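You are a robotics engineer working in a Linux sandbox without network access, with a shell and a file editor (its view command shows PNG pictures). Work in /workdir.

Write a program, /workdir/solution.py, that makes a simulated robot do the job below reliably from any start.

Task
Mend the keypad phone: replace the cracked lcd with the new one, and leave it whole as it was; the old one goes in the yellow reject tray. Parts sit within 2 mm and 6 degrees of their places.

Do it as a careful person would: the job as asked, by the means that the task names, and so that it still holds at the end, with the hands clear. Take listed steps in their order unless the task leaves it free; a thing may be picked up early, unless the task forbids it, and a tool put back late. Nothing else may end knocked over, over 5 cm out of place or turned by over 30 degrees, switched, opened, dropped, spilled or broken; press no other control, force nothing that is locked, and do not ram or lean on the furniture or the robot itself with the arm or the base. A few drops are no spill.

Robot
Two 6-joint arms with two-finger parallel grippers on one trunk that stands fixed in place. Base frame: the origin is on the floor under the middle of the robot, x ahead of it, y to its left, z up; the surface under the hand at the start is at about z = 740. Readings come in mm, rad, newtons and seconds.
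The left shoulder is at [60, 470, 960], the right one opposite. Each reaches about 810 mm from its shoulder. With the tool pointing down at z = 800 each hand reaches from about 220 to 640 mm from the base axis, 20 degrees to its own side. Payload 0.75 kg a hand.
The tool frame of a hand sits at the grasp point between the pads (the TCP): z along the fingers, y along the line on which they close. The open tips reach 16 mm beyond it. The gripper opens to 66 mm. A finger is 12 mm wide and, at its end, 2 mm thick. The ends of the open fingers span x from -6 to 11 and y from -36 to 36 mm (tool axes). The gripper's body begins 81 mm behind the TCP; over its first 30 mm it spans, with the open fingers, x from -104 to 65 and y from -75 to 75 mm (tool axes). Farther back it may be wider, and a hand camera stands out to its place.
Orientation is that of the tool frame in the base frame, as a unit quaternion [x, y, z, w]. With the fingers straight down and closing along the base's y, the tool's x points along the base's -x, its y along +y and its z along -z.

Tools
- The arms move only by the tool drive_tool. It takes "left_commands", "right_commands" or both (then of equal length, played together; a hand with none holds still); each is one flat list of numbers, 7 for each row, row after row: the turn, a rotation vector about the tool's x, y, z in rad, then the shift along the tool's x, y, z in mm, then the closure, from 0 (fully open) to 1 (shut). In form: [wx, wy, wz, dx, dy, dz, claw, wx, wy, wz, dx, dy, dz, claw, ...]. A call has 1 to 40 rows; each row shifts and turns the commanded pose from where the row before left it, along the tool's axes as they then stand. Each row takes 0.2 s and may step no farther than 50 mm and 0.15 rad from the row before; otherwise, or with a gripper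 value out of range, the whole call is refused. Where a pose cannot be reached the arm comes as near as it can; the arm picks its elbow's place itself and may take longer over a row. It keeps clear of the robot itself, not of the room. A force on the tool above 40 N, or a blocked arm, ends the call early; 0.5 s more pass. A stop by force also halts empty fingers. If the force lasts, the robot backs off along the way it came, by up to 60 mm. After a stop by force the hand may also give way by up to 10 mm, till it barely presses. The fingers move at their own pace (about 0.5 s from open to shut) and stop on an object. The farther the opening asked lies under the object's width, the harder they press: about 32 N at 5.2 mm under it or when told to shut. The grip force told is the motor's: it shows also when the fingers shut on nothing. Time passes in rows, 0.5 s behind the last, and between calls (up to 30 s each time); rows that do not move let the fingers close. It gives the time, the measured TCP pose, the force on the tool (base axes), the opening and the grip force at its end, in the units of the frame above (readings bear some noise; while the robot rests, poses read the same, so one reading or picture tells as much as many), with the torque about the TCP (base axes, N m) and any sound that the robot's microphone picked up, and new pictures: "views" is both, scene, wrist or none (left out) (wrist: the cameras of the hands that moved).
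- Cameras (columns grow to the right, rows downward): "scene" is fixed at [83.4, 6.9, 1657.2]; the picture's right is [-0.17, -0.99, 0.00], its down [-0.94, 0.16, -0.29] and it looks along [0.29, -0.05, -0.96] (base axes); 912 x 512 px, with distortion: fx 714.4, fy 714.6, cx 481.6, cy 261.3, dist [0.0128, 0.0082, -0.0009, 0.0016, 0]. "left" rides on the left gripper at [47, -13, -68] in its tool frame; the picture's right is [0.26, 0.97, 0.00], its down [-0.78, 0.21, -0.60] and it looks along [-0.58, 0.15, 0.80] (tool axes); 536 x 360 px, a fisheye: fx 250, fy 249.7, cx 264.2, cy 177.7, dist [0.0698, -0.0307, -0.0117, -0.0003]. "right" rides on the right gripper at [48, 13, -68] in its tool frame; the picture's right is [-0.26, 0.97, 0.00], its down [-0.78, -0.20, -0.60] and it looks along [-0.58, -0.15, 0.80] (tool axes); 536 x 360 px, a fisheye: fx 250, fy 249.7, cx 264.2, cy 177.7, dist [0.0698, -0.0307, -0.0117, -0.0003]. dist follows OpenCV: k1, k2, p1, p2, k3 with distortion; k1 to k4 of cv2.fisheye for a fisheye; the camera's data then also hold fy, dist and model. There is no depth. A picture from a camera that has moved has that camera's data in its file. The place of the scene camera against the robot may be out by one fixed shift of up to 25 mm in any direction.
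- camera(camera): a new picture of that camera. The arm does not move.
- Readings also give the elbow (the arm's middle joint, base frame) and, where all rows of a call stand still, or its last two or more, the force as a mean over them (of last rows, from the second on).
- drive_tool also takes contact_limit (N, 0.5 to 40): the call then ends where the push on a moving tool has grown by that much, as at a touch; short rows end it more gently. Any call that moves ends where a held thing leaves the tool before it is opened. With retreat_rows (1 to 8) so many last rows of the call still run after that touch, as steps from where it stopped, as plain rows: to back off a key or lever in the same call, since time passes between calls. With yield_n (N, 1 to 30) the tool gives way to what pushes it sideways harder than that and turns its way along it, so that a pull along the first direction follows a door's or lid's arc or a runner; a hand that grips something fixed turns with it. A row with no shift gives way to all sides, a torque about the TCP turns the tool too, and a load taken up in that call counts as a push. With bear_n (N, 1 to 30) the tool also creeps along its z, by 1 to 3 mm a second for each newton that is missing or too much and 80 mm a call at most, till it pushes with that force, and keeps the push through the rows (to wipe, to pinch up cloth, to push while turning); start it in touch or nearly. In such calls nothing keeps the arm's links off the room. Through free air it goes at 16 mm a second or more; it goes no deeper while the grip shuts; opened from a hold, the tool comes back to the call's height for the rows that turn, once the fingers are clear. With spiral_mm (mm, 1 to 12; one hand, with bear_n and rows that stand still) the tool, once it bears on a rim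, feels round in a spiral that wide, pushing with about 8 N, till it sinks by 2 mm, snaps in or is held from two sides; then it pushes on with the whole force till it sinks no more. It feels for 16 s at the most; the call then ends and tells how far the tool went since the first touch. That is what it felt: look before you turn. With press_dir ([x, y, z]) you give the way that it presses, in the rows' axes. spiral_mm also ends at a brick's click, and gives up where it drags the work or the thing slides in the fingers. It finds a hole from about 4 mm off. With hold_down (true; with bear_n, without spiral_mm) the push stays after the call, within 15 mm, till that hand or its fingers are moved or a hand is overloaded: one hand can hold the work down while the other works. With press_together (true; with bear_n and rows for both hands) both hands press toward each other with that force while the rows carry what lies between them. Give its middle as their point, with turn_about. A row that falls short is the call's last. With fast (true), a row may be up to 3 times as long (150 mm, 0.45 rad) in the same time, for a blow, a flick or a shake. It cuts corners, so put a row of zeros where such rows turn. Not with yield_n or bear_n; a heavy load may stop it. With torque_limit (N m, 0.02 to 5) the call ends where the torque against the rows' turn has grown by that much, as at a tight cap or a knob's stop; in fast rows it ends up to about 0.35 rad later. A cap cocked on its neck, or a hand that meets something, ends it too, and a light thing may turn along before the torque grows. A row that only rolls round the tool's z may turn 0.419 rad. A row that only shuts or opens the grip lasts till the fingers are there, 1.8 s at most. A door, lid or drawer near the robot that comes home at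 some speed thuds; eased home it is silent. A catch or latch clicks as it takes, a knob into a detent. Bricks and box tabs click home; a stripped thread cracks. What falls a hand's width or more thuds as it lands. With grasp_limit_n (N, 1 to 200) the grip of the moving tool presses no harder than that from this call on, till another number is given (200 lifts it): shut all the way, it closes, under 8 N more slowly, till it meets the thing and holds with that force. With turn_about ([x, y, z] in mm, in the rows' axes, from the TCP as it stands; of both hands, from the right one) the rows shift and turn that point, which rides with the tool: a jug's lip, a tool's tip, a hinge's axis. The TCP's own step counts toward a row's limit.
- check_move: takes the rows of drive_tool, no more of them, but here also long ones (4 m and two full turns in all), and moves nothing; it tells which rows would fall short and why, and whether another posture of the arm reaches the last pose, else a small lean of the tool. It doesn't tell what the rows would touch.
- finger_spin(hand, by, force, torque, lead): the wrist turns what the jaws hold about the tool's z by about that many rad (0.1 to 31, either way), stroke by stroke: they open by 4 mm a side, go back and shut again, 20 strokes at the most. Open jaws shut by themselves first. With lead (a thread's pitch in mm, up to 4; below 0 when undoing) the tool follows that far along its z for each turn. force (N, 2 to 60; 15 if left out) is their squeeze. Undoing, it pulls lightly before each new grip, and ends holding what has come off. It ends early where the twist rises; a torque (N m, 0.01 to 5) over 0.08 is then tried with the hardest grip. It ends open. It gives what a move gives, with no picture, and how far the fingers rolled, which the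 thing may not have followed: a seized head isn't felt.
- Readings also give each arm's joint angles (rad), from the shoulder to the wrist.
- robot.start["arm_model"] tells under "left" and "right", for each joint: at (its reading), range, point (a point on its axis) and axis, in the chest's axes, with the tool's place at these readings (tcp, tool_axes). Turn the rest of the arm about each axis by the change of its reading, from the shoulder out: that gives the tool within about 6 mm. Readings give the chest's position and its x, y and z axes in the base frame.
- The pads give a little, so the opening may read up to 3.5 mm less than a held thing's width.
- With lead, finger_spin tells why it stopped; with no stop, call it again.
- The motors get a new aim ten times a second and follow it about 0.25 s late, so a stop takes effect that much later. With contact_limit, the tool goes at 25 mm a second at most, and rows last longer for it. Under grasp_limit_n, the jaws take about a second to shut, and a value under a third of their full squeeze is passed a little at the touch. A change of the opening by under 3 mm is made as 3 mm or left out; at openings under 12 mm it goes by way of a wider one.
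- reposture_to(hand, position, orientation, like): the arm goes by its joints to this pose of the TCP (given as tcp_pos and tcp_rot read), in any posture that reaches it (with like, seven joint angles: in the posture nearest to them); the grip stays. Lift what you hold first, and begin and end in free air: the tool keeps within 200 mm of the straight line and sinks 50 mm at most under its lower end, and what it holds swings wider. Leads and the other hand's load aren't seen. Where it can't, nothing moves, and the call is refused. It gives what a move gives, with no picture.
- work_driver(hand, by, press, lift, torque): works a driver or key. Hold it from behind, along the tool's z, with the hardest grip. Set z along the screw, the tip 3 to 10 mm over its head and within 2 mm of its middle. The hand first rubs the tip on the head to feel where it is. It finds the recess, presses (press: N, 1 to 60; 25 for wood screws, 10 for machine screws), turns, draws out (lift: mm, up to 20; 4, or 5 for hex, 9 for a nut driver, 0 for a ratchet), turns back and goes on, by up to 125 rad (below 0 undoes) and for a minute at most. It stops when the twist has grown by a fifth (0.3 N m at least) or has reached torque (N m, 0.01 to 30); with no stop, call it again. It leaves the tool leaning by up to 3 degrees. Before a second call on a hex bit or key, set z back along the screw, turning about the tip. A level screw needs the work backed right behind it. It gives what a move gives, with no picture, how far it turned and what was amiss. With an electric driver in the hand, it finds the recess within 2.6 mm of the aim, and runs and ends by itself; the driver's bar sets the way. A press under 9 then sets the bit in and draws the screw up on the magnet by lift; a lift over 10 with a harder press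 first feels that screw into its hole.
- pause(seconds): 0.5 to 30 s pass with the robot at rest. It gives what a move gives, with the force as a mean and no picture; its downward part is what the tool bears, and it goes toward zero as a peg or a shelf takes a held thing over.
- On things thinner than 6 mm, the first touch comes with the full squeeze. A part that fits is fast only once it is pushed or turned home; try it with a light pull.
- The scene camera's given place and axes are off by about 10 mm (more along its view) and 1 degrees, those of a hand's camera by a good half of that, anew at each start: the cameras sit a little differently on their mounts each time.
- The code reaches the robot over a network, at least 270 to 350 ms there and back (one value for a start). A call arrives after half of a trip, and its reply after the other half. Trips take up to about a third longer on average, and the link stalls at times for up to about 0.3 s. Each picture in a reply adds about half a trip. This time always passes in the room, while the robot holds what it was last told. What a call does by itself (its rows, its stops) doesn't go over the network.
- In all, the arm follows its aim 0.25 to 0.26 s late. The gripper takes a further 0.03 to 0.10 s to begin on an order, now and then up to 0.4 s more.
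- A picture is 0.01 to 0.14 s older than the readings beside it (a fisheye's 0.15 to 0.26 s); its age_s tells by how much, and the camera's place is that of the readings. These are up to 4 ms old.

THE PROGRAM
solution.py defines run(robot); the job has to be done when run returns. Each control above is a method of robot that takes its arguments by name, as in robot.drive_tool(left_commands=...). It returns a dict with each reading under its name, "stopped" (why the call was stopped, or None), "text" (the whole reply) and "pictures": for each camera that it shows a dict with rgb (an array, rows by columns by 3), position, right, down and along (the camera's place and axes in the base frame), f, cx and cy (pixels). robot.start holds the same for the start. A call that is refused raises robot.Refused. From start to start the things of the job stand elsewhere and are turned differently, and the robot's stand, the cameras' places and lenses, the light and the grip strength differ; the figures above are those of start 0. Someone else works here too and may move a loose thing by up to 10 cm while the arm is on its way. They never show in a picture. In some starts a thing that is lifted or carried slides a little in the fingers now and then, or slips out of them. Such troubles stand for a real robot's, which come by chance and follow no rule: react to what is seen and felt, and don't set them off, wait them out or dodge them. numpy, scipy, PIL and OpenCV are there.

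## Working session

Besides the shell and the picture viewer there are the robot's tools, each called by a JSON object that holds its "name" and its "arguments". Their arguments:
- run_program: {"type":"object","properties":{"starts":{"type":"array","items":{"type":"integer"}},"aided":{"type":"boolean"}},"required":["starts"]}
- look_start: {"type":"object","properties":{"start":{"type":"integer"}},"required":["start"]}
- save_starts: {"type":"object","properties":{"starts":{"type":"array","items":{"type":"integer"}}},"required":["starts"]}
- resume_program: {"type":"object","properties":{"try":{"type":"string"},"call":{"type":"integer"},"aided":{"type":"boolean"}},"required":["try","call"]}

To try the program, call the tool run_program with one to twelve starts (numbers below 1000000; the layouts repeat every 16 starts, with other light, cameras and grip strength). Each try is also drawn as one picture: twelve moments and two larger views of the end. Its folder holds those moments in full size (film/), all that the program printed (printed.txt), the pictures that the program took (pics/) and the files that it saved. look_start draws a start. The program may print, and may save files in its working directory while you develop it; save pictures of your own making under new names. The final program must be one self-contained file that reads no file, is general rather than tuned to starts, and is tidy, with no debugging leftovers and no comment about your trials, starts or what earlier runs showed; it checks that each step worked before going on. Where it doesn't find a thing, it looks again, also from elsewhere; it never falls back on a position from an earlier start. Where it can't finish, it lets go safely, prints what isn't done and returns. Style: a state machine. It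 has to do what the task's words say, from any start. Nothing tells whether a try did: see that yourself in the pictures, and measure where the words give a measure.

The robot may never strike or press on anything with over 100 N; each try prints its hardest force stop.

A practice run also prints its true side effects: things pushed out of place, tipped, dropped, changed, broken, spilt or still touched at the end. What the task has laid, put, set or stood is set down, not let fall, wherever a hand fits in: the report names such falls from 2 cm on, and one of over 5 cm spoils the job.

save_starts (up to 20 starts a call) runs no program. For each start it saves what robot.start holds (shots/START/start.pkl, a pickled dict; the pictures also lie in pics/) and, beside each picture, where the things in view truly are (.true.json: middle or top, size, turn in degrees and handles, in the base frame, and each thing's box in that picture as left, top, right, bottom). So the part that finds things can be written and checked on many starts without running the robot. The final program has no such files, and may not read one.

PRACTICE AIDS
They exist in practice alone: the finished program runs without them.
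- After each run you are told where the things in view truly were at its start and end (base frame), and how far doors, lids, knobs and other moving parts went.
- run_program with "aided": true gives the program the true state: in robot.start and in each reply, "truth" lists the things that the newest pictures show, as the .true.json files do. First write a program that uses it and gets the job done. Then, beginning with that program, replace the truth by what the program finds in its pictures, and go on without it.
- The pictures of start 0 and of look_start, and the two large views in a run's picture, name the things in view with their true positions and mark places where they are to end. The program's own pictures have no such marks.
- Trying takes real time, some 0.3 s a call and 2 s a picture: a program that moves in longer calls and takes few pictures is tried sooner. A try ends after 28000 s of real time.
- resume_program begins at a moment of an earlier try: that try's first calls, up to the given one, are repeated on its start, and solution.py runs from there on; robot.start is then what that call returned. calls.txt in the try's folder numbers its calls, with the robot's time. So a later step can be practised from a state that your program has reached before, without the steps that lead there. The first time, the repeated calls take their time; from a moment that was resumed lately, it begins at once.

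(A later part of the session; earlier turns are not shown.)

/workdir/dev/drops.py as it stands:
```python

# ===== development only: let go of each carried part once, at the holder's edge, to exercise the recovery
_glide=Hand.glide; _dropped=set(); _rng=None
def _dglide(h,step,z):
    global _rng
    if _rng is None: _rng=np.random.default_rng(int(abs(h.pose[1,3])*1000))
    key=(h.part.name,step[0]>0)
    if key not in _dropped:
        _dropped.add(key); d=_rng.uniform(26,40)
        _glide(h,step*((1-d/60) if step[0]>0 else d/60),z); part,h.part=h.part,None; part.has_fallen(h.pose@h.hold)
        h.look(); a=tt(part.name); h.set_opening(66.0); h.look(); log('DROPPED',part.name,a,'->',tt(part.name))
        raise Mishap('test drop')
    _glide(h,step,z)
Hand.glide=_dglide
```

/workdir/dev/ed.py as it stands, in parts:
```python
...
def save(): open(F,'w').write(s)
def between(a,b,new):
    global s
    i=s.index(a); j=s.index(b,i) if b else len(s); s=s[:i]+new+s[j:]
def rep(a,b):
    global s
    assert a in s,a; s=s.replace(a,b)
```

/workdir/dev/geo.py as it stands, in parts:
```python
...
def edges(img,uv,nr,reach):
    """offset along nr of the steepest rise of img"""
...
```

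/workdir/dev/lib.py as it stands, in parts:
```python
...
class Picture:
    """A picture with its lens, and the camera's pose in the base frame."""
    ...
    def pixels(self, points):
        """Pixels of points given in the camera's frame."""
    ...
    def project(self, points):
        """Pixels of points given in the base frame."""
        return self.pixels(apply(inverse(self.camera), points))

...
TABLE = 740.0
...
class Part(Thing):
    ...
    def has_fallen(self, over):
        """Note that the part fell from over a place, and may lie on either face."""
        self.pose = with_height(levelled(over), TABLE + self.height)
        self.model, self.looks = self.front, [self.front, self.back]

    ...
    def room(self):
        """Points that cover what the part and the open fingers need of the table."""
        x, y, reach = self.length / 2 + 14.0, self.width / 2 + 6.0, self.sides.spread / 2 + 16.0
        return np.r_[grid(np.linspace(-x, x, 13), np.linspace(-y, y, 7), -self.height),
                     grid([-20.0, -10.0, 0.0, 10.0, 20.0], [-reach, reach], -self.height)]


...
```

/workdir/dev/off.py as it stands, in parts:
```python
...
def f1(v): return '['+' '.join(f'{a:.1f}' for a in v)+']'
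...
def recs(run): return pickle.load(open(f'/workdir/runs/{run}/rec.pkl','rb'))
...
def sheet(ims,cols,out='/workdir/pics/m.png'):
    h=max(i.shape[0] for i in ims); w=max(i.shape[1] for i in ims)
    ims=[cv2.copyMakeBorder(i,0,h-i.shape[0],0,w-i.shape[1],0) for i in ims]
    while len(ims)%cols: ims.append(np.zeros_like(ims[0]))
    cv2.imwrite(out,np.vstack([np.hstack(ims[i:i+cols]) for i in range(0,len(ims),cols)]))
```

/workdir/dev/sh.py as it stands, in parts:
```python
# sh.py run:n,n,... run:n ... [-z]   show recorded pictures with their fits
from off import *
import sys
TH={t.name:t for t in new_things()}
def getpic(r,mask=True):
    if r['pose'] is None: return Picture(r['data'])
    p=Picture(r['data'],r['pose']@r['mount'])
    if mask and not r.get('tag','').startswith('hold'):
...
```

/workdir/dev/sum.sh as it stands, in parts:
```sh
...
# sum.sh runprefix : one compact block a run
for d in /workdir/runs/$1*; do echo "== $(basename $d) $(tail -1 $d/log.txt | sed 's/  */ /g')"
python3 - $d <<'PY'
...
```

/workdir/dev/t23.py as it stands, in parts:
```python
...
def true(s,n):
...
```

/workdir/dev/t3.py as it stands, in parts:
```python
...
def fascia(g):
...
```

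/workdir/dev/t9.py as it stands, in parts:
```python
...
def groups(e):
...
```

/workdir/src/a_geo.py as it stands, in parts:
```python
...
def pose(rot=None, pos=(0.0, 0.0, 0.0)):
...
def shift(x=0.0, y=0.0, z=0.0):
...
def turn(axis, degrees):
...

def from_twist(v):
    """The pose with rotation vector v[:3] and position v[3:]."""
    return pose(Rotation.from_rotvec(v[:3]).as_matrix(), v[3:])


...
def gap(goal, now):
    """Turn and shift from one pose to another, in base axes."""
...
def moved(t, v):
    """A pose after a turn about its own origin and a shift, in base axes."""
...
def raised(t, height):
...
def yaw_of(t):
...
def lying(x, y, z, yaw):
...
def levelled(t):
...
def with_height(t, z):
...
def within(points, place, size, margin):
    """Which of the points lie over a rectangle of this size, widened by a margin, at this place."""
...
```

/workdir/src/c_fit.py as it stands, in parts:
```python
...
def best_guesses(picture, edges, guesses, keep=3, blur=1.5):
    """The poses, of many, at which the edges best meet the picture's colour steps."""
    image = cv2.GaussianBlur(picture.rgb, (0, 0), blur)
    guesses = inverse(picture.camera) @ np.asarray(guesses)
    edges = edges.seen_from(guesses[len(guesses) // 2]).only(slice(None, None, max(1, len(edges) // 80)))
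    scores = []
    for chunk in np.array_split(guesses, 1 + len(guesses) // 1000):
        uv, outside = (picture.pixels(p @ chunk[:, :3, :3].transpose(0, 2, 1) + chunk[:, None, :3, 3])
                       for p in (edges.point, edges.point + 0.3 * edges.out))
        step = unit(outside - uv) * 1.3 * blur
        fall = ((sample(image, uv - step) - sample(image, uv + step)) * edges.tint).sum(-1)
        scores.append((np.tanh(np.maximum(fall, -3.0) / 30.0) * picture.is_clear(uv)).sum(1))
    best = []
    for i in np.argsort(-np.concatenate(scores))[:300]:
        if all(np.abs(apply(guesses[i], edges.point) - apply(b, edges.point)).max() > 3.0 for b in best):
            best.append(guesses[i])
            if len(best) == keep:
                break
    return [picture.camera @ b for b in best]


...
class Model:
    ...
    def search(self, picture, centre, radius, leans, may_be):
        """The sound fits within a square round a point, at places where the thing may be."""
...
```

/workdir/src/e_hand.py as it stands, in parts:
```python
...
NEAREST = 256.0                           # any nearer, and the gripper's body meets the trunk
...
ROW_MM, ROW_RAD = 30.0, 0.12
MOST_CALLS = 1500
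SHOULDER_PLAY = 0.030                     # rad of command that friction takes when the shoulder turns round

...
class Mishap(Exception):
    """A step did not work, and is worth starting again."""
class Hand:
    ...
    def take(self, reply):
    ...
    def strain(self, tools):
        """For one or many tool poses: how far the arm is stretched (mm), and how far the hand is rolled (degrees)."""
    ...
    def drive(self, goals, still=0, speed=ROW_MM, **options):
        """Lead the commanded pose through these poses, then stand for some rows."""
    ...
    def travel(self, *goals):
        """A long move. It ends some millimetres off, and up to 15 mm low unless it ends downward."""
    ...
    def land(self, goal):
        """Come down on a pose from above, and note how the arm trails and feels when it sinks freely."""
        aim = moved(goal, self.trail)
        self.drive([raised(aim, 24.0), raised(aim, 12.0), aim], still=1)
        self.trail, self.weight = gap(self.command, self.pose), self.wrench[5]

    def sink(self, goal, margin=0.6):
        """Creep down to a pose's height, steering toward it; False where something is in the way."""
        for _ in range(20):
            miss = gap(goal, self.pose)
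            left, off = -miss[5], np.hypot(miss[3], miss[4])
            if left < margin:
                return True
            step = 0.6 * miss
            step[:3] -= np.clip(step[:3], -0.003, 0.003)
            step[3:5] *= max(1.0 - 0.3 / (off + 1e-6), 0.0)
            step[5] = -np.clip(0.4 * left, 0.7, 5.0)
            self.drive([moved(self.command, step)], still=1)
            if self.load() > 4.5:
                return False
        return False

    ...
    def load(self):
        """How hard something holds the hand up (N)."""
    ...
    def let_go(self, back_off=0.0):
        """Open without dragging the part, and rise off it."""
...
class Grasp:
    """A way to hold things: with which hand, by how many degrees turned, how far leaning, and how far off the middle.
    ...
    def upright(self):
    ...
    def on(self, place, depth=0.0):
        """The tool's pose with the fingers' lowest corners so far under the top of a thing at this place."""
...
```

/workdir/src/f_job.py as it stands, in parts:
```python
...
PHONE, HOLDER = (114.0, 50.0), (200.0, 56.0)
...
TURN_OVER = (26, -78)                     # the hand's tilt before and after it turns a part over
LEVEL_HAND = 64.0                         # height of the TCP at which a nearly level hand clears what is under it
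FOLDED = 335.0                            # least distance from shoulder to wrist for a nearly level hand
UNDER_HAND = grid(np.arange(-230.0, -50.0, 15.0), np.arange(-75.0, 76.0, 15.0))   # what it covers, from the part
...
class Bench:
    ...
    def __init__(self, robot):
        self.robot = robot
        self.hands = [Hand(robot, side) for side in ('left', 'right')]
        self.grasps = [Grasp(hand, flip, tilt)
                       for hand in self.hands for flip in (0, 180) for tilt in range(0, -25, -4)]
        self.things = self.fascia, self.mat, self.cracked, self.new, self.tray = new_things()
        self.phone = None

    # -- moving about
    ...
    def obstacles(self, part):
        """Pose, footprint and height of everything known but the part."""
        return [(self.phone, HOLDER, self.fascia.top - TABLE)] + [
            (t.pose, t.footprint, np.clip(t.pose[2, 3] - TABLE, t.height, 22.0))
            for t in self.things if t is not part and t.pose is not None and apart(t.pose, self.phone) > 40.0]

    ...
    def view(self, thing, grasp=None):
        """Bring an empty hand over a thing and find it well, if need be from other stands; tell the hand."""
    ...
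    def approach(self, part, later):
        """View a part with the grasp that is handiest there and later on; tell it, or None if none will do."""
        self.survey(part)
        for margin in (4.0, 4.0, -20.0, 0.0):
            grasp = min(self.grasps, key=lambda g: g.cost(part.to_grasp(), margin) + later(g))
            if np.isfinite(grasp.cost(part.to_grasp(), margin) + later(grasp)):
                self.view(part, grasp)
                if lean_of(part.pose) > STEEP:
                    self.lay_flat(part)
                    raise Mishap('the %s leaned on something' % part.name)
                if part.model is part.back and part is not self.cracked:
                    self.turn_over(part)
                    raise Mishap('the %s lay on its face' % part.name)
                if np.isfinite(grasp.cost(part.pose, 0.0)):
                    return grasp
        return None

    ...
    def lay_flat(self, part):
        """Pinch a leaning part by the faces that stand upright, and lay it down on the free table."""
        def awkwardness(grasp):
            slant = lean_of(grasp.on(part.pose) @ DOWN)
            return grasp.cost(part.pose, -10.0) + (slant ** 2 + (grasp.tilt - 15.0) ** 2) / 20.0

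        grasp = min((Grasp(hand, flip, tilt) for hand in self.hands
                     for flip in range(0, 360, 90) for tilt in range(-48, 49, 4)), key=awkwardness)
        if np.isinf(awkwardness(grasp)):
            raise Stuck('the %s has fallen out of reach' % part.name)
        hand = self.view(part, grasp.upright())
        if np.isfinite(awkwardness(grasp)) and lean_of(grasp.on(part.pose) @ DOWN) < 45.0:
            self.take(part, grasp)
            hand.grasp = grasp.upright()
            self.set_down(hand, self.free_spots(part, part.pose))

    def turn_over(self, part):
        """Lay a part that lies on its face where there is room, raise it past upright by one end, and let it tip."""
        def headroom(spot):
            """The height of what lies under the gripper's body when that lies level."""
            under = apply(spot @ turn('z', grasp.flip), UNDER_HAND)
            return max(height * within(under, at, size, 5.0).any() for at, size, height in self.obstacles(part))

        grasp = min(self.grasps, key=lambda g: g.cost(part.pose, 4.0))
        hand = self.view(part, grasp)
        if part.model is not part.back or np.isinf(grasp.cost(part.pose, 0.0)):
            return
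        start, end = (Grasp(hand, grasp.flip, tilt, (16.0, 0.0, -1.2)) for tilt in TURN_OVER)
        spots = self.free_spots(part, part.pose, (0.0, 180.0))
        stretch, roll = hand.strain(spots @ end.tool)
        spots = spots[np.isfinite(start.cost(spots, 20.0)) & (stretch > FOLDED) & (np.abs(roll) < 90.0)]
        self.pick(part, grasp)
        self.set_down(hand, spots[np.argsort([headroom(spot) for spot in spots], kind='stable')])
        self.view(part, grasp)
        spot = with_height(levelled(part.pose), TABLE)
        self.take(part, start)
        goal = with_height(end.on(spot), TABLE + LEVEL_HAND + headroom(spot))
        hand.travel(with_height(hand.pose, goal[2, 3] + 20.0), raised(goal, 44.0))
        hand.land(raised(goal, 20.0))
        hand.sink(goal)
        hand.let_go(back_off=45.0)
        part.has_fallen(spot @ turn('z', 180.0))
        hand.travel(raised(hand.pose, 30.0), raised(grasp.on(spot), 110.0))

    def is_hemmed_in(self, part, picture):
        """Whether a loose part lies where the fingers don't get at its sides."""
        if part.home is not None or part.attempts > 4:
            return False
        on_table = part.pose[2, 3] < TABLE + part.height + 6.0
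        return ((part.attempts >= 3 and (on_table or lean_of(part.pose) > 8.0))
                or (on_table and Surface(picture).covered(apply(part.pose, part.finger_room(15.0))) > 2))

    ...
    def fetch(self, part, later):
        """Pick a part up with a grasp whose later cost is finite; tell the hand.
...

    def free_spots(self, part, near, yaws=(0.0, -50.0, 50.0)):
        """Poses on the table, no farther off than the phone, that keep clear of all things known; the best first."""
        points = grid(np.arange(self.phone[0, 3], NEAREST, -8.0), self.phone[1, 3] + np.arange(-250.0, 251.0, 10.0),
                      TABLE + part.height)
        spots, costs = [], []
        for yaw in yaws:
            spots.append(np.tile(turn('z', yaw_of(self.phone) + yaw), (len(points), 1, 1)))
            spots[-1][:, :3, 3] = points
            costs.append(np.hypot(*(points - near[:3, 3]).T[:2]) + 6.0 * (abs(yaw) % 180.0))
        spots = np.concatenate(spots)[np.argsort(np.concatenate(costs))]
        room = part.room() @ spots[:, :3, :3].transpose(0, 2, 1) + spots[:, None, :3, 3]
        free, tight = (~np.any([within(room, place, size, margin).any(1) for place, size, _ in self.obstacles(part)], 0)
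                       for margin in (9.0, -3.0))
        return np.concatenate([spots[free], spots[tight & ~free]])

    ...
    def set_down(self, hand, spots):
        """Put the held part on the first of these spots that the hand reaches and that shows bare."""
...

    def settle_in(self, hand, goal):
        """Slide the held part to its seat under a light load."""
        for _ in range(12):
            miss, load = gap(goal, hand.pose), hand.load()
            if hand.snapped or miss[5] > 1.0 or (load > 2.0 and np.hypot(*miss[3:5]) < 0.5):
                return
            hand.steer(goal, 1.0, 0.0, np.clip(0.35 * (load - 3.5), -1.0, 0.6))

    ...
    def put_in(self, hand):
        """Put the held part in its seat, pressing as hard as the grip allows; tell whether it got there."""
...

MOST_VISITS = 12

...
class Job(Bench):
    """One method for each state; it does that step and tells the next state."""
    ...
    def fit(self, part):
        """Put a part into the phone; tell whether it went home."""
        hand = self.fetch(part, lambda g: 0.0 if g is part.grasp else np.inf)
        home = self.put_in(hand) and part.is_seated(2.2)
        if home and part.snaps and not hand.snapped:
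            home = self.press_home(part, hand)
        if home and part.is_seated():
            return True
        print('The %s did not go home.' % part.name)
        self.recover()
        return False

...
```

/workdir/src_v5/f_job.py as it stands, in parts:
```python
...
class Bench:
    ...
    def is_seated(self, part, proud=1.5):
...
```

```bash
cd /workdir; tail -25 runs/038_start0/solution.py; head -c 2500 runs/038_start0/cm.txt; for s in 17 19 20 22 25; do echo == $s;  grep -E "TURNOVER|LAYFLAT|DRAG|DROPPED|MISHAP" runs/040_start$s/log.txt | sed 's/  */ /g' | cut -c1-150 | tail -n +4 | head -40; done | tail -62
```

```text
        except Stuck as stuck:
            print('Cannot %s: %s.' % (state.value, stuck))
            break
    job.withdraw()
    steps = list(State)
    left = [step.value for step in steps[steps.index(state):-1]]
    print('Not done: %s.' % '; '.join(left) if left else 'The phone is mended.')

def run(robot):
    job=Job(robot); h=job.hands[0]
    print(np.round(np.degrees(np.array(h.model['range'],float))).tolist())
    for k in job.hands: k.anchor(); job.rest(k)
    job.aside(h,330,200,880)
    seen=set(); out=open('cm.txt','w')
    for head in (-110,-90,-70,-50,-30,0):
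        line=[]
        for x in (270,310,350,400):
            s=''
            for y in (-200,-100,0,100,200,300):
                rows=[]; at=h.command
                for z,tilt in ((850,0),(840,-40),(797,-75)):
                    g=shift(x,y,z)@turn('z',head)@DOWN@turn('y',tilt)
                    rows+=list(to_twist(inverse(at)@g))+[0.0]; at=g
                t=robot.check_move(left_commands=[float(v) for v in rows])['text']
                print(head,x,y,np.round(h.strain(g)),t.replace('\n',' | '),file=out)
-110 270 -200 [572. -49.] left hand would fall short: row 1, 2 (row 1: joint 2 at its end (1 is at the shoulder); short by 117.0 mm and 0.541 rad; no clear posture reaches the last pose from here; it does with the tool turned by [0.157, -0.105, 0.175] rad about the base axes)
-110 270 -100 [489. -55.] left hand would fall short: row 1 (row 1: joint 2 at its end (1 is at the shoulder); short by 8.0 mm and 0.035 rad; another posture of the arm reaches the last pose)
-110 270 0 [414. -64.] every row is in reach
-110 270 100 [352. -76.] every row is in reach
-110 270 200 [311. -92.] every row is in reach
-110 270 300 [ 298. -112.] every row is in reach
-110 310 -200 [592. -53.] left hand would fall short: row 1, 2, 3 (row 1: joint 2 at its end (1 is at the shoulder); short by 131.0 mm and 0.628 rad; no clear posture reaches the last pose from here; it does with the tool turned by [-0.017, -0.07, 0.244] rad about the base axes)
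-110 310 -100 [513. -59.] left hand would fall short: row 1, 2 (row 1: joint 2 at its end (1 is at the shoulder); short by 24.0 mm and 0.14 rad; another posture of the arm reaches the last pose)
-110 310 0 [442. -68.] every row is in reach
-110 310 100 [384. -79.] every row is in reach
-110 310 200 [347. -94.] every row is in reach
-110 310 300 [ 335. -112.] every row is in reach
-110 350 -200 [615. -56.] left hand would fall short: row 1, 2, 3 (row 1: the arm is stretched; short by 144.0 mm and 0.681 rad; no clear posture reaches the last pose from here; it does with the tool turned by [-0.052, -0.122, 0.506] rad about the base axes)
-110 350 -100 [539. -63.] left hand would fall short: row 1, 2 (row 1: joint 2 at its end (1 is at the shoulder); short by 43.0 mm and 0.262 rad; another posture of the arm reaches the last pose)
-110 350 0 [472. -71.] every row is in reach
-110 350 100 [418. -82.] every row is in reach
-110 350 200 [383. -96.] every row is in reach
-110 350 300 [ 373. -112.] every row is in reach
-110 400 -200 [645. -60.] left hand would fall short: row 1, 2, 3 (row 1: joint 2 at its end (1 is at the shoulder); short by 163.0 mm and 0.75 rad; no clear posture reaches the last pose from here)
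-110 400 -100 [573. -66.] left hand would fall short: row 1, 2 (row 1: joint 2 at its end (1 is at the shoulder); short by 67.0 mm and 0.419 rad; no clear posture reaches the last pose from here; it does with the tool turned by [0.157, -0.105, 0.175] rad about the base axes)
-110 400 0 [510. -75.] every row is in reach
-110 400 100 [46 444 MISHAP the left arm was stopped on its way 
 446 MISHAP the left arm was stopped on its way 
 448 MISHAP the left arm was stopped on its way 
 449 MISHAP the left arm was stopped on its way 
== 19
 84 MISHAP the fascia leaned on something 
 134 DROPPED key mat TRUE [340.0, 103.0, 792.0] y-90.0 t1 [788.0, 796.0] -> TRUE [342.0, 103.0, 758.0] y-90.0 t58 [740.0, 777.0]
 134 MISHAP test drop 
 141 LAYFLAT key mat [339.6 92.9 760.6] yaw -91.0 rp [59.8 -1.5]
 176 MISHAP the key mat leaned on something 
 263 DROPPED cracked LCD TRUE [346.0, 150.0, 791.0] y-90.0 t1 [788.0, 794.0] -> TRUE [330.0, 152.0, 746.0] y-91.0 t168 [740.0, 753.0]
 263 MISHAP test drop 
 267 DRAG cracked LCD [332.5 158.5 747.5] yaw -91.4 rp [-9.6 0.7]
 306 MISHAP the cracked LCD was hemmed in and had to be drawn clear 
 314 DRAG cracked LCD [331.8 244.1 744.7] yaw -153.5 rp [-12.4 -1.8]
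 344 MISHAP the cracked LCD was hemmed in and had to be drawn clear 
 352 DRAG cracked LCD [307.2 193.2 745.2] yaw -110.3 rp [-9.6 1.3]
 378 MISHAP the cracked LCD was hemmed in and had to be drawn clear 
 383 DRAG cracked LCD [298.2 165.2 746.3] yaw -92.6 rp [-7.3 -4.2]
 424 MISHAP the cracked LCD was hemmed in and had to be drawn clear 
 490 DROPPED new LCD TRUE [347.0, 153.0, 783.0] y-90.0 t1 [780.0, 786.0] -> TRUE [316.0, 163.0, 742.0] y-113.0 t180 [740.0, 745.0]
 490 MISHAP test drop 
 497 TURNOVER new LCD [320.2 159.2 744.6] yaw -114.7 rp [2.1 -2.8]
 500 DRAG new LCD [320.1 159.0 744.8] yaw -114.7 rp [1.9 -2.7]
 539 MISHAP the new LCD was hemmed in and had to be drawn clear 
 544 TURNOVER new LCD [320.7 247.0 745.2] yaw -114.4 rp [-0.2 -1.9]
 547 DRAG new LCD [320.8 247.4 745.3] yaw -114.4 rp [0.3 -1.9]
 571 MISHAP the new LCD was hemmed in and had to be drawn clear 
 576 TURNOVER new LCD [328.3 272.3 745.1] yaw -114.3 rp [-0.1 -1.7]
 579 DRAG new LCD [328.2 272.2 744.9] yaw -114.3 rp [0.4 -1.9]
 600 MISHAP the new LCD was hemmed in and had to be drawn clear 
 605 TURNOVER new LCD [335.7 293.7 745.0] yaw -114.1 rp [0.1 -1.5]
 608 DRAG new LCD [335.8 293.5 745.0] yaw -114.2 rp [0.5 -1.6]
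 631 MISHAP the new LCD was hemmed in and had to be drawn clear 
 636 TURNOVER new LCD [336.4 319.6 744.8] yaw -113.9 rp [0.5 -1.5]
 708 MISHAP the new LCD lay on its face 
 785 DROPPED key mat TRUE [344.0, 106.0, 786.0] y-90.0 t1 [782.0, 790.0] -> TRUE [343.0, 105.0, 759.0] y-92.0 t64 [740.0, 778.0]
 785 MISHAP test drop 
 792 LAYFLAT key mat [340.1 94.4 760.4] yaw -93.5 rp [65.8 -1.1]
 798 MISHAP the key mat has moved 
 803 LAYFLAT key mat [340.3 94.0 761.2] yaw -93.3 rp [66.2 -1.3]
 809 MISHAP the key mat has moved 
 814 LAYFLAT key mat [340.2 93.8 761.7] yaw -93.3 rp [66.3 -1.3]
 820 MISHAP the key mat has moved 
 825 LAYFLAT key mat [339.1 92.5 752.2] yaw -95.9 rp [71.5 -4.2]
== 20
 98 MISHAP the fascia leaned on something 
 159 DROPPED key mat TRUE [391.0, -46.0, 793.0] y-90.0 t0 [789.0, 796.0] -> TRUE [356.0, -46.0, 744.0] y-89.0 t180 [740.0, 747.0]
 159 MISHAP test drop 
 166 TURNOVER key mat [352.0 -49.3 748.1] yaw -90.0 rp [-2.7 1.2]
== 22
 94 MISHAP the fascia leaned on something 
 155 DROPPED key mat TRUE [345.0, 2.0, 795.0] y-90.0 t0 [792.0, 799.0] -> TRUE [304.0, 2.0, 744.0] y-89.0 t180 [740.0, 747.0]
 155 MISHAP test drop 
 162 TURNOVER key mat [305.2 3.5 744.5] yaw -93.3 rp [0.4 0.5]
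== 25
 94 MISHAP the fascia leaned on something 
 153 DROPPED key mat TRUE [348.0, 54.0, 790.0] y-90.0 t0 [786.0, 794.0] -> TRUE [316.0, 54.0, 747.0] y-98.0 t172 [740.0, 754.0]
 153 MISHAP test drop 
 160 TURNOVER key mat [317.6 53.4 748.5] yaw 79.6 rp [0.6 -8.9]
 177 MISHAP the key mat sits badly in the fingers 1.00/53x
 200 TURNOVER key mat [288.2 23.7 748.6] yaw -135.8 rp [0.5 0.2]
```

```bash
cd /workdir; python3 - <<'E'
import re,collections
T=collections.defaultdict(list)
for l in open('runs/038_start0/cm.txt'):
    m=re.match(r'(\S+) (\S+) (\S+) \[\s*(\S+?)\.?\s+(\S+?)\.?\s*\] (.*)',l); h,x,y,s,r,t=m.groups()
    k='ok ' if 'every row' in t else ('J'+re.search(r'joint (\d)',t).group(1)+' ' if 'joint' in t else 'slf' if 'itself' in t or 'robot' in t or 'trunk' in t else 'str' if 'stretched' in t else '?  ')
    T[(h,x)].append(f'{k}{s:>4}/{r:>4}')
for k,v in T.items(): print('%5s %s'%k,' | '.join(v))
E
grep -v "every row\|joint\|stretched" runs/038_start0/cm.txt | head -3 | cut -c1-300
```

```text
 -110 270 J2  572/ -49 | J2  489/ -55 | ok  414/ -64 | ok  352/ -76 | ok  311/ -92 | ok  298/-112
 -110 310 J2  592/ -53 | J2  513/ -59 | ok  442/ -68 | ok  384/ -79 | ok  347/ -94 | ok  335/-112
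 -110 350 str 615/ -56 | J2  539/ -63 | ok  472/ -71 | ok  418/ -82 | ok  383/ -96 | ok  373/-112
 -110 400 J2  645/ -60 | J2  573/ -66 | ok  510/ -75 | ok  461/ -85 | ok  430/ -98 | ok  421/-112
  -90 270 J2  533/ -24 | J2  445/ -29 | ok  365/ -37 | ok  296/ -50 | J6  250/ -70 | J6  239/ -96
  -90 310 J2  550/ -28 | J2  466/ -34 | ok  389/ -42 | ok  326/ -55 | ok  284/ -73 | J6  275/ -95
  -90 350 J2  569/ -31 | J2  488/ -38 | ok  416/ -46 | ok  357/ -59 | ok  320/ -75 | ok  312/ -95
  -90 400 str 596/ -35 | J2  520/ -42 | ok  452/ -51 | ok  399/ -63 | ok  366/ -77 | ok  359/ -94
  -70 270 str 521/   4 | J2  429/  -0 | ?   341/  -7 | ?   262/ -17 | J6  202/ -38 | J6  182/ -75
  -70 310 J2  534/  -1 | J2  444/  -5 | ?   360/ -13 | J6  286/ -24 | J6  232/ -44 | J6  215/ -74
  -70 350 J2  549/  -5 | J2  462/ -10 | ok  382/ -18 | ok  313/ -30 | J6  265/ -48 | J6  250/ -73
  -70 400 J2  571/  -9 | J2  488/ -15 | ok  413/ -24 | ok  351/ -35 | ok  309/ -52 | ok  296/ -72
  -50 270 str 541/  31 | J2  445/  29 | slf 351/  25 | slf 263/  19 | ?   186/   5 | ?   142/ -36
  -50 310 J2  548/  26 | J2  454/  23 | slf 363/  19 | ?   278/  10 | ?   208/  -6 | J6  169/ -40
  -50 350 J2  559/  22 | J2  467/  19 | ?   379/  13 | ?   299/   3 | ?   234/ -14 | J6  201/ -42
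  -50 400 J2  576/  18 | J2  487/  13 | ?   403/   6 | ?   329/  -4 | J6  272/ -21 | J6  244/ -44
  -30 270 str 586/  56 | J2  488/  55 | slf 392/  53 | slf 298/  51 | slf 210/  46 | ?   140/  30
  -30 310 J2  590/  52 | J2  493/  50 | slf 398/  48 | slf 306/  43 | J6  222/  34 | ?   157/  12
  -30 350 J2  597/  48 | J2  501/  45 | ok  408/  42 | ok  320/  36 | J6  240/  25 | ok  181/   1
  -30 400 J2  609/  43 | J2  516/  40 | ok  426/  35 | ok  342/  28 | ?   269/  15 | ?   218/  -7
    0 270 str 679/  89 | J2  581/  88 | slf 483/  88 | slf 387/  87 | slf 292/  86 | slf 204/  84
    0 310 J2  681/  85 | J2  583/  84 | slf 486/  83 | slf 390/  81 | slf 297/  78 | J6  211/  72
    0 350 J2  686/  82 | J2  589/  80 | slf 493/  78 | slf 398/  75 | slf 308/  70 | J6  225/  60
    0 400 J2  695/  78 | J2  599/  76 | ok  505/  73 | ok  413/  68 | ok  327/  61 | J6  251/  49
-70 270 0 [341.  -7.] left hand would fall short: row 3 (row 3: the arm can't take that pose from this posture; short by 42.0 mm and 0.593 rad; no clear posture reaches the last pose from here; it does with the tool turned by [-0.017, 0.07, -0.244] rad about the base axes)
-70 270 100 [262. -17.] left hand would fall short: row 2, 3 (row 2: the arm can't take that pose from this posture; short by 1.0 mm and 0.052 rad; no clear posture reaches the last pose from here; it does with the tool turned by [-0.017, 0.07, -0.244] rad about the base axes)
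-70 310 0 [360. -13.] left hand would fall short: row 3 (row 3: the arm can't take that pose from this posture; short by 41.0 mm and 0.593 rad; another posture of the arm reaches the last pose)
```

```bash
cd /workdir/dev; python3 - <<'E'
from sh import *
ims=[]
for run in ('040_start17','040_start19','040_start20','037_start37'):
    r=[r for r in recs(run) if r['tag']=='scene'][0]; p=Picture(r['data'])
    X,Y=np.meshgrid(np.arange(700,100,-1.5),np.arange(750,-750,-1.5),indexing='ij')
    uv=p.project(np.stack([X,Y,X*0+740],-1)).astype(np.float32)
    im=np.ascontiguousarray(cv2.remap(r['data']['rgb'],uv[...,0],uv[...,1],cv2.INTER_LINEAR)[:,:,::-1])
    for y in range(-700,701,100): cv2.putText(im,str(y),(int((750-y)/1.5)-12,390),0,0.4,(0,255,255)); cv2.line(im,(int((750-y)/1.5),360),(int((750-y)/1.5),375),(0,255,255))
    for x in range(200,700,100): cv2.putText(im,str(x),(2,int((700-x)/1.5)+4),0,0.4,(0,255,255))
    ims.append(im)
sheet(ims,2)
E
```

```text
(no output)
```

View /workdir/pics/m.png

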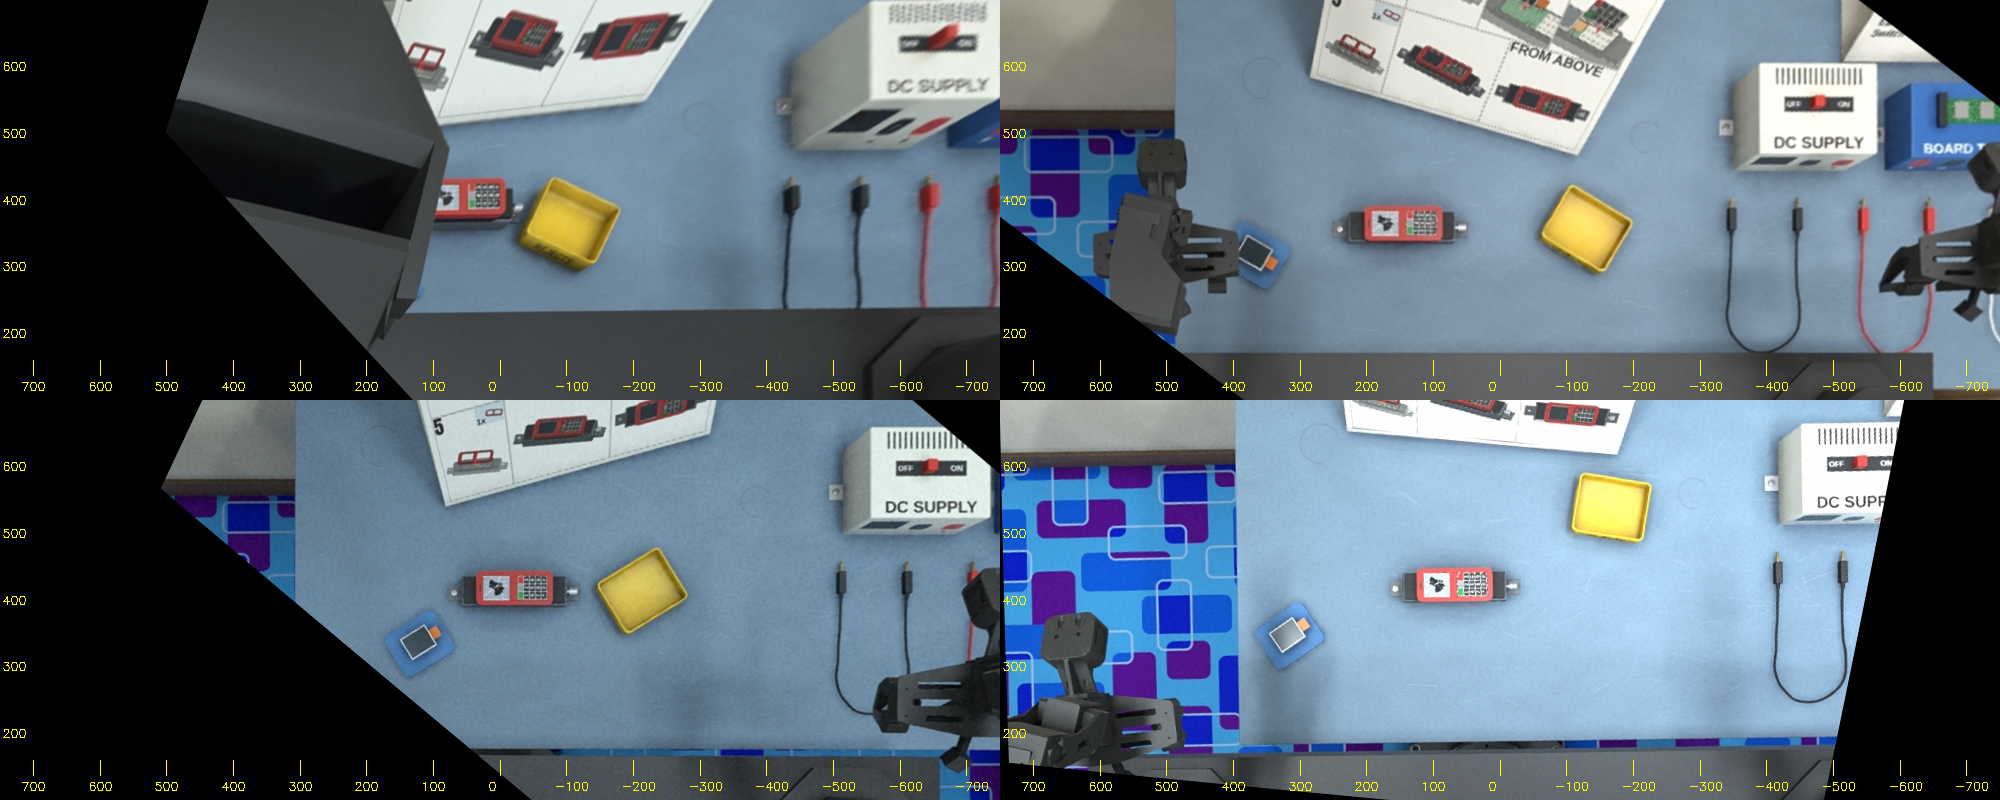

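```bash
cd /workdir; cp -r src src_v8; python3 - <<'E'
exec(open('/workdir/dev/ed.py').read())
load('a_geo.py')
rep('''def from_twist(v):''','''def apply_each(poses, points):
    return points @ poses[:, :3, :3].transpose(0, 2, 1) + poses[:, None, :3, 3]


def from_twist(v):''')
save()
load('c_fit.py')
rep('''        uv, outside = (picture.pixels(p @ chunk[:, :3, :3].transpose(0, 2, 1) + chunk[:, None, :3, 3])
                       for p in (edges.point, edges.point + 0.3 * edges.out))
''','''        uv, outside = (picture.pixels(apply_each(chunk, p)) for p in (edges.point, edges.point + 0.3 * edges.out))
''')
save()
load('e_hand.py')
rep('''        self.trail, self.weight = gap(self.command, self.pose), self.wrench[5]
''','''        if self.load() < BLOCKED or self.pose[2, 3] > FREE_AIR:
            self.trail, self.weight = gap(self.command, self.pose), self.wrench[5]
''')
rep('''and note how the arm trails and feels when it sinks freely."""''','''and note how the arm trails and feels if it sank freely."""''')
rep('''            if left < margin:
                return True
''','''            if self.load() > BLOCKED or left < margin:
                return self.load() <= BLOCKED
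''')
rep('''            self.drive([moved(self.command, step)], still=1)
            if self.load() > 4.5:
                return False
''','''            self.drive([moved(self.command, step)], still=1)
''')
rep('''MOST_CALLS = 1500
''','''MOST_CALLS = 2000
BLOCKED = 4.5                             # N of load that tell that something is in the way
FREE_AIR = TABLE + 80.0                   # above this height of the TCP, the fingers touch nothing
''')
save()
load('f_job.py')
rep('''                if part.model is part.back and part is not self.cracked:
                    self.turn_over(part)
                    raise Mishap('the %s lay on its face' % part.name)
''','')
between('''    def turn_over(self, part):''','''    def is_hemmed_in(''','')
rep('''    def settle_in(self, hand, goal):''','''    def headroom(self, part, spots):
        """For each spot, the height of what lies under a nearly level hand there; infinite on unknown ground."""
        under = apply_each(spots, UNDER_HAND)
        heights = np.max([h * within(under, at, size, 5.0).any(1) for at, size, h in self.obstacles(part)], 0)
        known = (under[..., 0] > NEAREST - 56.0) & (under[..., 0] < self.phone[0, 3] + 90.0)
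        return np.where(known.all(1), heights, np.inf)

    def turning_spots(self, part):
        """The hand that has the most room for turning a part over, and the spots for that, the best first."""
        spots = self.free_spots(part, part.pose, (0.0, 180.0, -20.0, 20.0, 160.0, 200.0), -400.0)
        heights, costs = self.headroom(part, spots), []
        for hand in self.hands:
            start, end = (Grasp(hand, 0, tilt) for tilt in TURN_OVER)
            stretch, roll = hand.strain(spots @ end.tool)
            able = (stretch > FOLDED) & (np.abs(roll * np.sign(hand.shoulder[1]) + 65.0) < 50.0)
            costs.append(np.where(able & np.isfinite(start.cost(spots, 20.0)), heights, np.inf))
        hand, cost = min(zip(self.hands, costs), key=lambda c: (c[1].min(initial=np.inf), c[0].strain(part.pose)[0]))
        return hand, spots[np.argsort(cost, kind='stable')[:np.isfinite(cost).sum()]]

    def turn_over(self, part):
        """Lay a part that lies on its face where there is room, raise it past upright by one end, and let it tip."""
        hand, spots = self.turning_spots(part)
        self.fetch(part, lambda g: g.cost(spots[:1] @ turn('z', g.flip), 14.0).min(initial=np.inf)
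                   if g.hand is hand else np.inf)
        grasp = hand.grasp.upright()
        self.set_down(hand, spots @ turn('z', grasp.flip))
        self.view(part, grasp)
        if part.model is not part.back:
            return
        start, end = (Grasp(hand, grasp.flip, tilt, (16.0, 0.0, -1.2)) for tilt in TURN_OVER)
        spot = with_height(levelled(part.pose), TABLE)
        height = min(self.headroom(part, (spot @ turn('z', grasp.flip))[None])[0], self.fascia.top - TABLE)
        self.take(part, start)
        goal = with_height(end.on(spot), TABLE + height + LEVEL_HAND)
        hand.travel(with_height(hand.pose, goal[2, 3] + 20.0), raised(goal, 44.0))
        hand.land(raised(goal, 20.0))
        hand.sink(goal)
        hand.let_go(back_off=45.0)
        part.has_fallen(spot @ turn('z', 180.0))
        hand.travel(raised(hand.pose, 30.0), raised(grasp.on(spot), 110.0))

    def settle_in(self, hand, goal):''')
rep('''    def free_spots(self, part, near, yaws=(0.0, -50.0, 50.0)):''','''    def free_spots(self, part, near, yaws=(0.0, -50.0, 50.0), right=-250.0):''')
rep('''np.arange(-250.0, 251.0, 10.0),''','''np.arange(right, 251.0, 10.0),''')
rep('''        room = part.room() @ spots[:, :3, :3].transpose(0, 2, 1) + spots[:, None, :3, 3]
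''','''        room = apply_each(spots, part.room())
''')
rep('''        hand = self.fetch(part, lambda g: 0.0 if g is part.grasp else np.inf)
        home = self.put_in(hand) and part.is_seated(2.2)
''','''        if part.back in part.looks:
            self.view(part)
        if part.model is part.back:
            self.turn_over(part)
            raise Mishap('the %s lay on its face' % part.name)
        hand = self.fetch(part, lambda g: 0.0 if g is part.grasp else np.inf)
        home = part.model is part.front and self.put_in(hand) and part.is_seated(2.2)
''')
rep("FOLDED = 335.0 ","FOLDED = 305.0 ")
rep("MOST_VISITS = 12","MOST_VISITS = 16")
save()
E
./mk.sh; cd dev; cat > t43.py <<'E'
from off import *
import json,glob,time
class Rb: pass
for s in range(16):
    rb=Rb(); rb.start=pickle.load(open(f'/workdir/shots/{s}/start.pkl','rb')); B=Job(rb)
    T={}
    for f in glob.glob(f'/workdir/shots/{s}/**/*.true.json',recursive=True):
        j=json.load(open(f))
        for t in (j if isinstance(j,list) else j.get('things',j.get('truth',[]))): T[t['name']]=t
    if not all(k in T for k in('fascia','reject tray','new lcd')): print(s,'missing',list(T)); continue
    P=lambda n,z:lying(*T[n]['centre'][:2],z,T[n]['yaw'])
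    B.phone=P('fascia',774); B.tray.pose=P('reject tray',762); B.new.pose=P('new lcd',757)
    for p in (B.fascia,B.mat):
        p.pose=B.phone@p.home; g=min(B.grasps,key=lambda g:g.cost(p.pose,-20.))
        sp=B.free_spots(p,shift(B.phone[0,3]-70,np.sign(g.hand.shoulder[1])*190)); p.pose=sp[np.isfinite(g.cost(sp,14.))][0]
    out=[]
    for p,gone in ((B.new,[]),(B.mat,[B.new]),(B.fascia,[B.new,B.mat])):
        for q in gone: q.pose=B.phone
        keep=p.pose; p.pose=shift(-65)@B.phone; t0=time.time(); h,sp=B.turning_spots(p)
        out.append(f"{p.name[:3]} {h.side[0]} n{len(sp)} "+(f"{f1(sp[0][:2,3])} {yaw_of(sp[0]):.0f} h{B.headroom(p,sp[:1])[0]:.0f}" if len(sp) else '')); p.pose=keep
    print(s,f1(B.phone[:2,3]),' | '.join(out),'%.1fs'%(time.time()-t0))
E
python3 t43.py
```

```text
0 [376.0 30.0] new r n149 [312.0 -310.0] 90 h0 | key l n56 [368.0 280.0] -90 h0 | fas l n175 [288.0 70.0] -90 h0 0.2s
1 [376.0 80.0] new r n161 [312.0 -190.0] 90 h0 | key r n158 [312.0 -190.0] 90 h0 | fas l n161 [288.0 120.0] -90 h0 0.2s
2 [376.0 -20.0] new r n32 [344.0 -390.0] 90 h0 | key r n53 [344.0 -390.0] 90 h0 | fas r n65 [376.0 -390.0] 70 h0 0.2s
3 [376.0 130.0] new l n115 [352.0 280.0] -90 h0 | key l n137 [352.0 280.0] -90 h0 | fas l n169 [312.0 310.0] -90 h0 0.2s
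4 [426.0 -20.0] new r n297 [362.0 -300.0] 90 h0 | key r n350 [362.0 -300.0] 90 h0 | fas r n430 [298.0 -160.0] 90 h0 0.4s
5 [426.0 80.0] new l n199 [362.0 300.0] -90 h0 | key l n243 [418.0 230.0] -90 h0 | fas l n517 [338.0 120.0] -90 h0 0.5s
6 [376.0 30.0] new l n100 [360.0 180.0] -90 h0 | key l n98 [360.0 180.0] -90 h0 | fas l n174 [288.0 70.0] -90 h0 0.2s
7 [426.0 30.0] new l n198 [354.0 210.0] -90 h0 | key l n290 [418.0 180.0] -90 h0 | fas l n489 [338.0 80.0] -90 h0 0.3s
8 [376.0 30.0] new r n142 [368.0 -260.0] 90 h0 | key r n138 [376.0 -260.0] 90 h0 | fas l n174 [288.0 70.0] -90 h0 0.2s
9 [376.0 80.0] new l n126 [320.0 230.0] -90 h0 | key l n124 [320.0 230.0] -90 h0 | fas l n162 [288.0 120.0] -90 h0 0.2s
10 [476.0 80.0] new l n423 [308.0 190.0] -90 h0 | key l n462 [308.0 190.0] -90 h0 | fas l n899 [364.0 100.0] -90 h0 0.5s
11 [426.0 -20.0] new r n239 [346.0 -300.0] 90 h0 | key r n284 [346.0 -300.0] 90 h0 | fas r n443 [298.0 -60.0] 90 h0 0.4s
12 [426.0 -70.0] new r n480 [418.0 -290.0] 90 h0 | key r n460 [418.0 -290.0] 90 h0 | fas r n772 [314.0 -70.0] 90 h0 0.5s
13 [376.0 -70.0] new r n96 [312.0 -350.0] 90 h0 | key r n91 [328.0 -350.0] 90 h0 | fas r n90 [360.0 -380.0] 90 h0 0.2s
14 [376.0 -20.0] new r n160 [368.0 -280.0] 90 h0 | key r n178 [368.0 -280.0] 90 h0 | fas r n306 [288.0 -70.0] 90 h0 0.2s
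15 [426.0 -70.0] new r n203 [306.0 -350.0] 90 h0 | key r n200 [306.0 -350.0] 90 h0 | fas r n259 [298.0 -370.0] 90 h0 0.3s
```

```bash
cd /workdir; python3 - <<'E'
exec(open('/workdir/dev/ed.py').read())
load('f_job.py')
rep("        self.phone = None\n","        self.phone = self.board = None\n")
rep('''        return [(self.phone, HOLDER, self.fascia.top - TABLE)] + [
''','''        board = [] if self.board is None else [(self.board, self.new.footprint, self.new.top - self.new.height - TABLE)]
        return [(self.phone, HOLDER, self.fascia.top - TABLE)] + board + [
''')
rep('''        self.take(part, grasp)
        if within(part.pose[:3, 3], self.phone, HOLDER, 0.0):
''','''        self.take(part, grasp)
        if part is self.new and self.board is None:
            self.board = part.pose
        if within(part.pose[:3, 3], self.phone, HOLDER, 0.0):
''')
save()
E
./mk.sh; awk 'length>120{print FILENAME": "FNR": "length}' src/*.py; cat dev/drops.py >> solution.py
```

```text
(no output)
```

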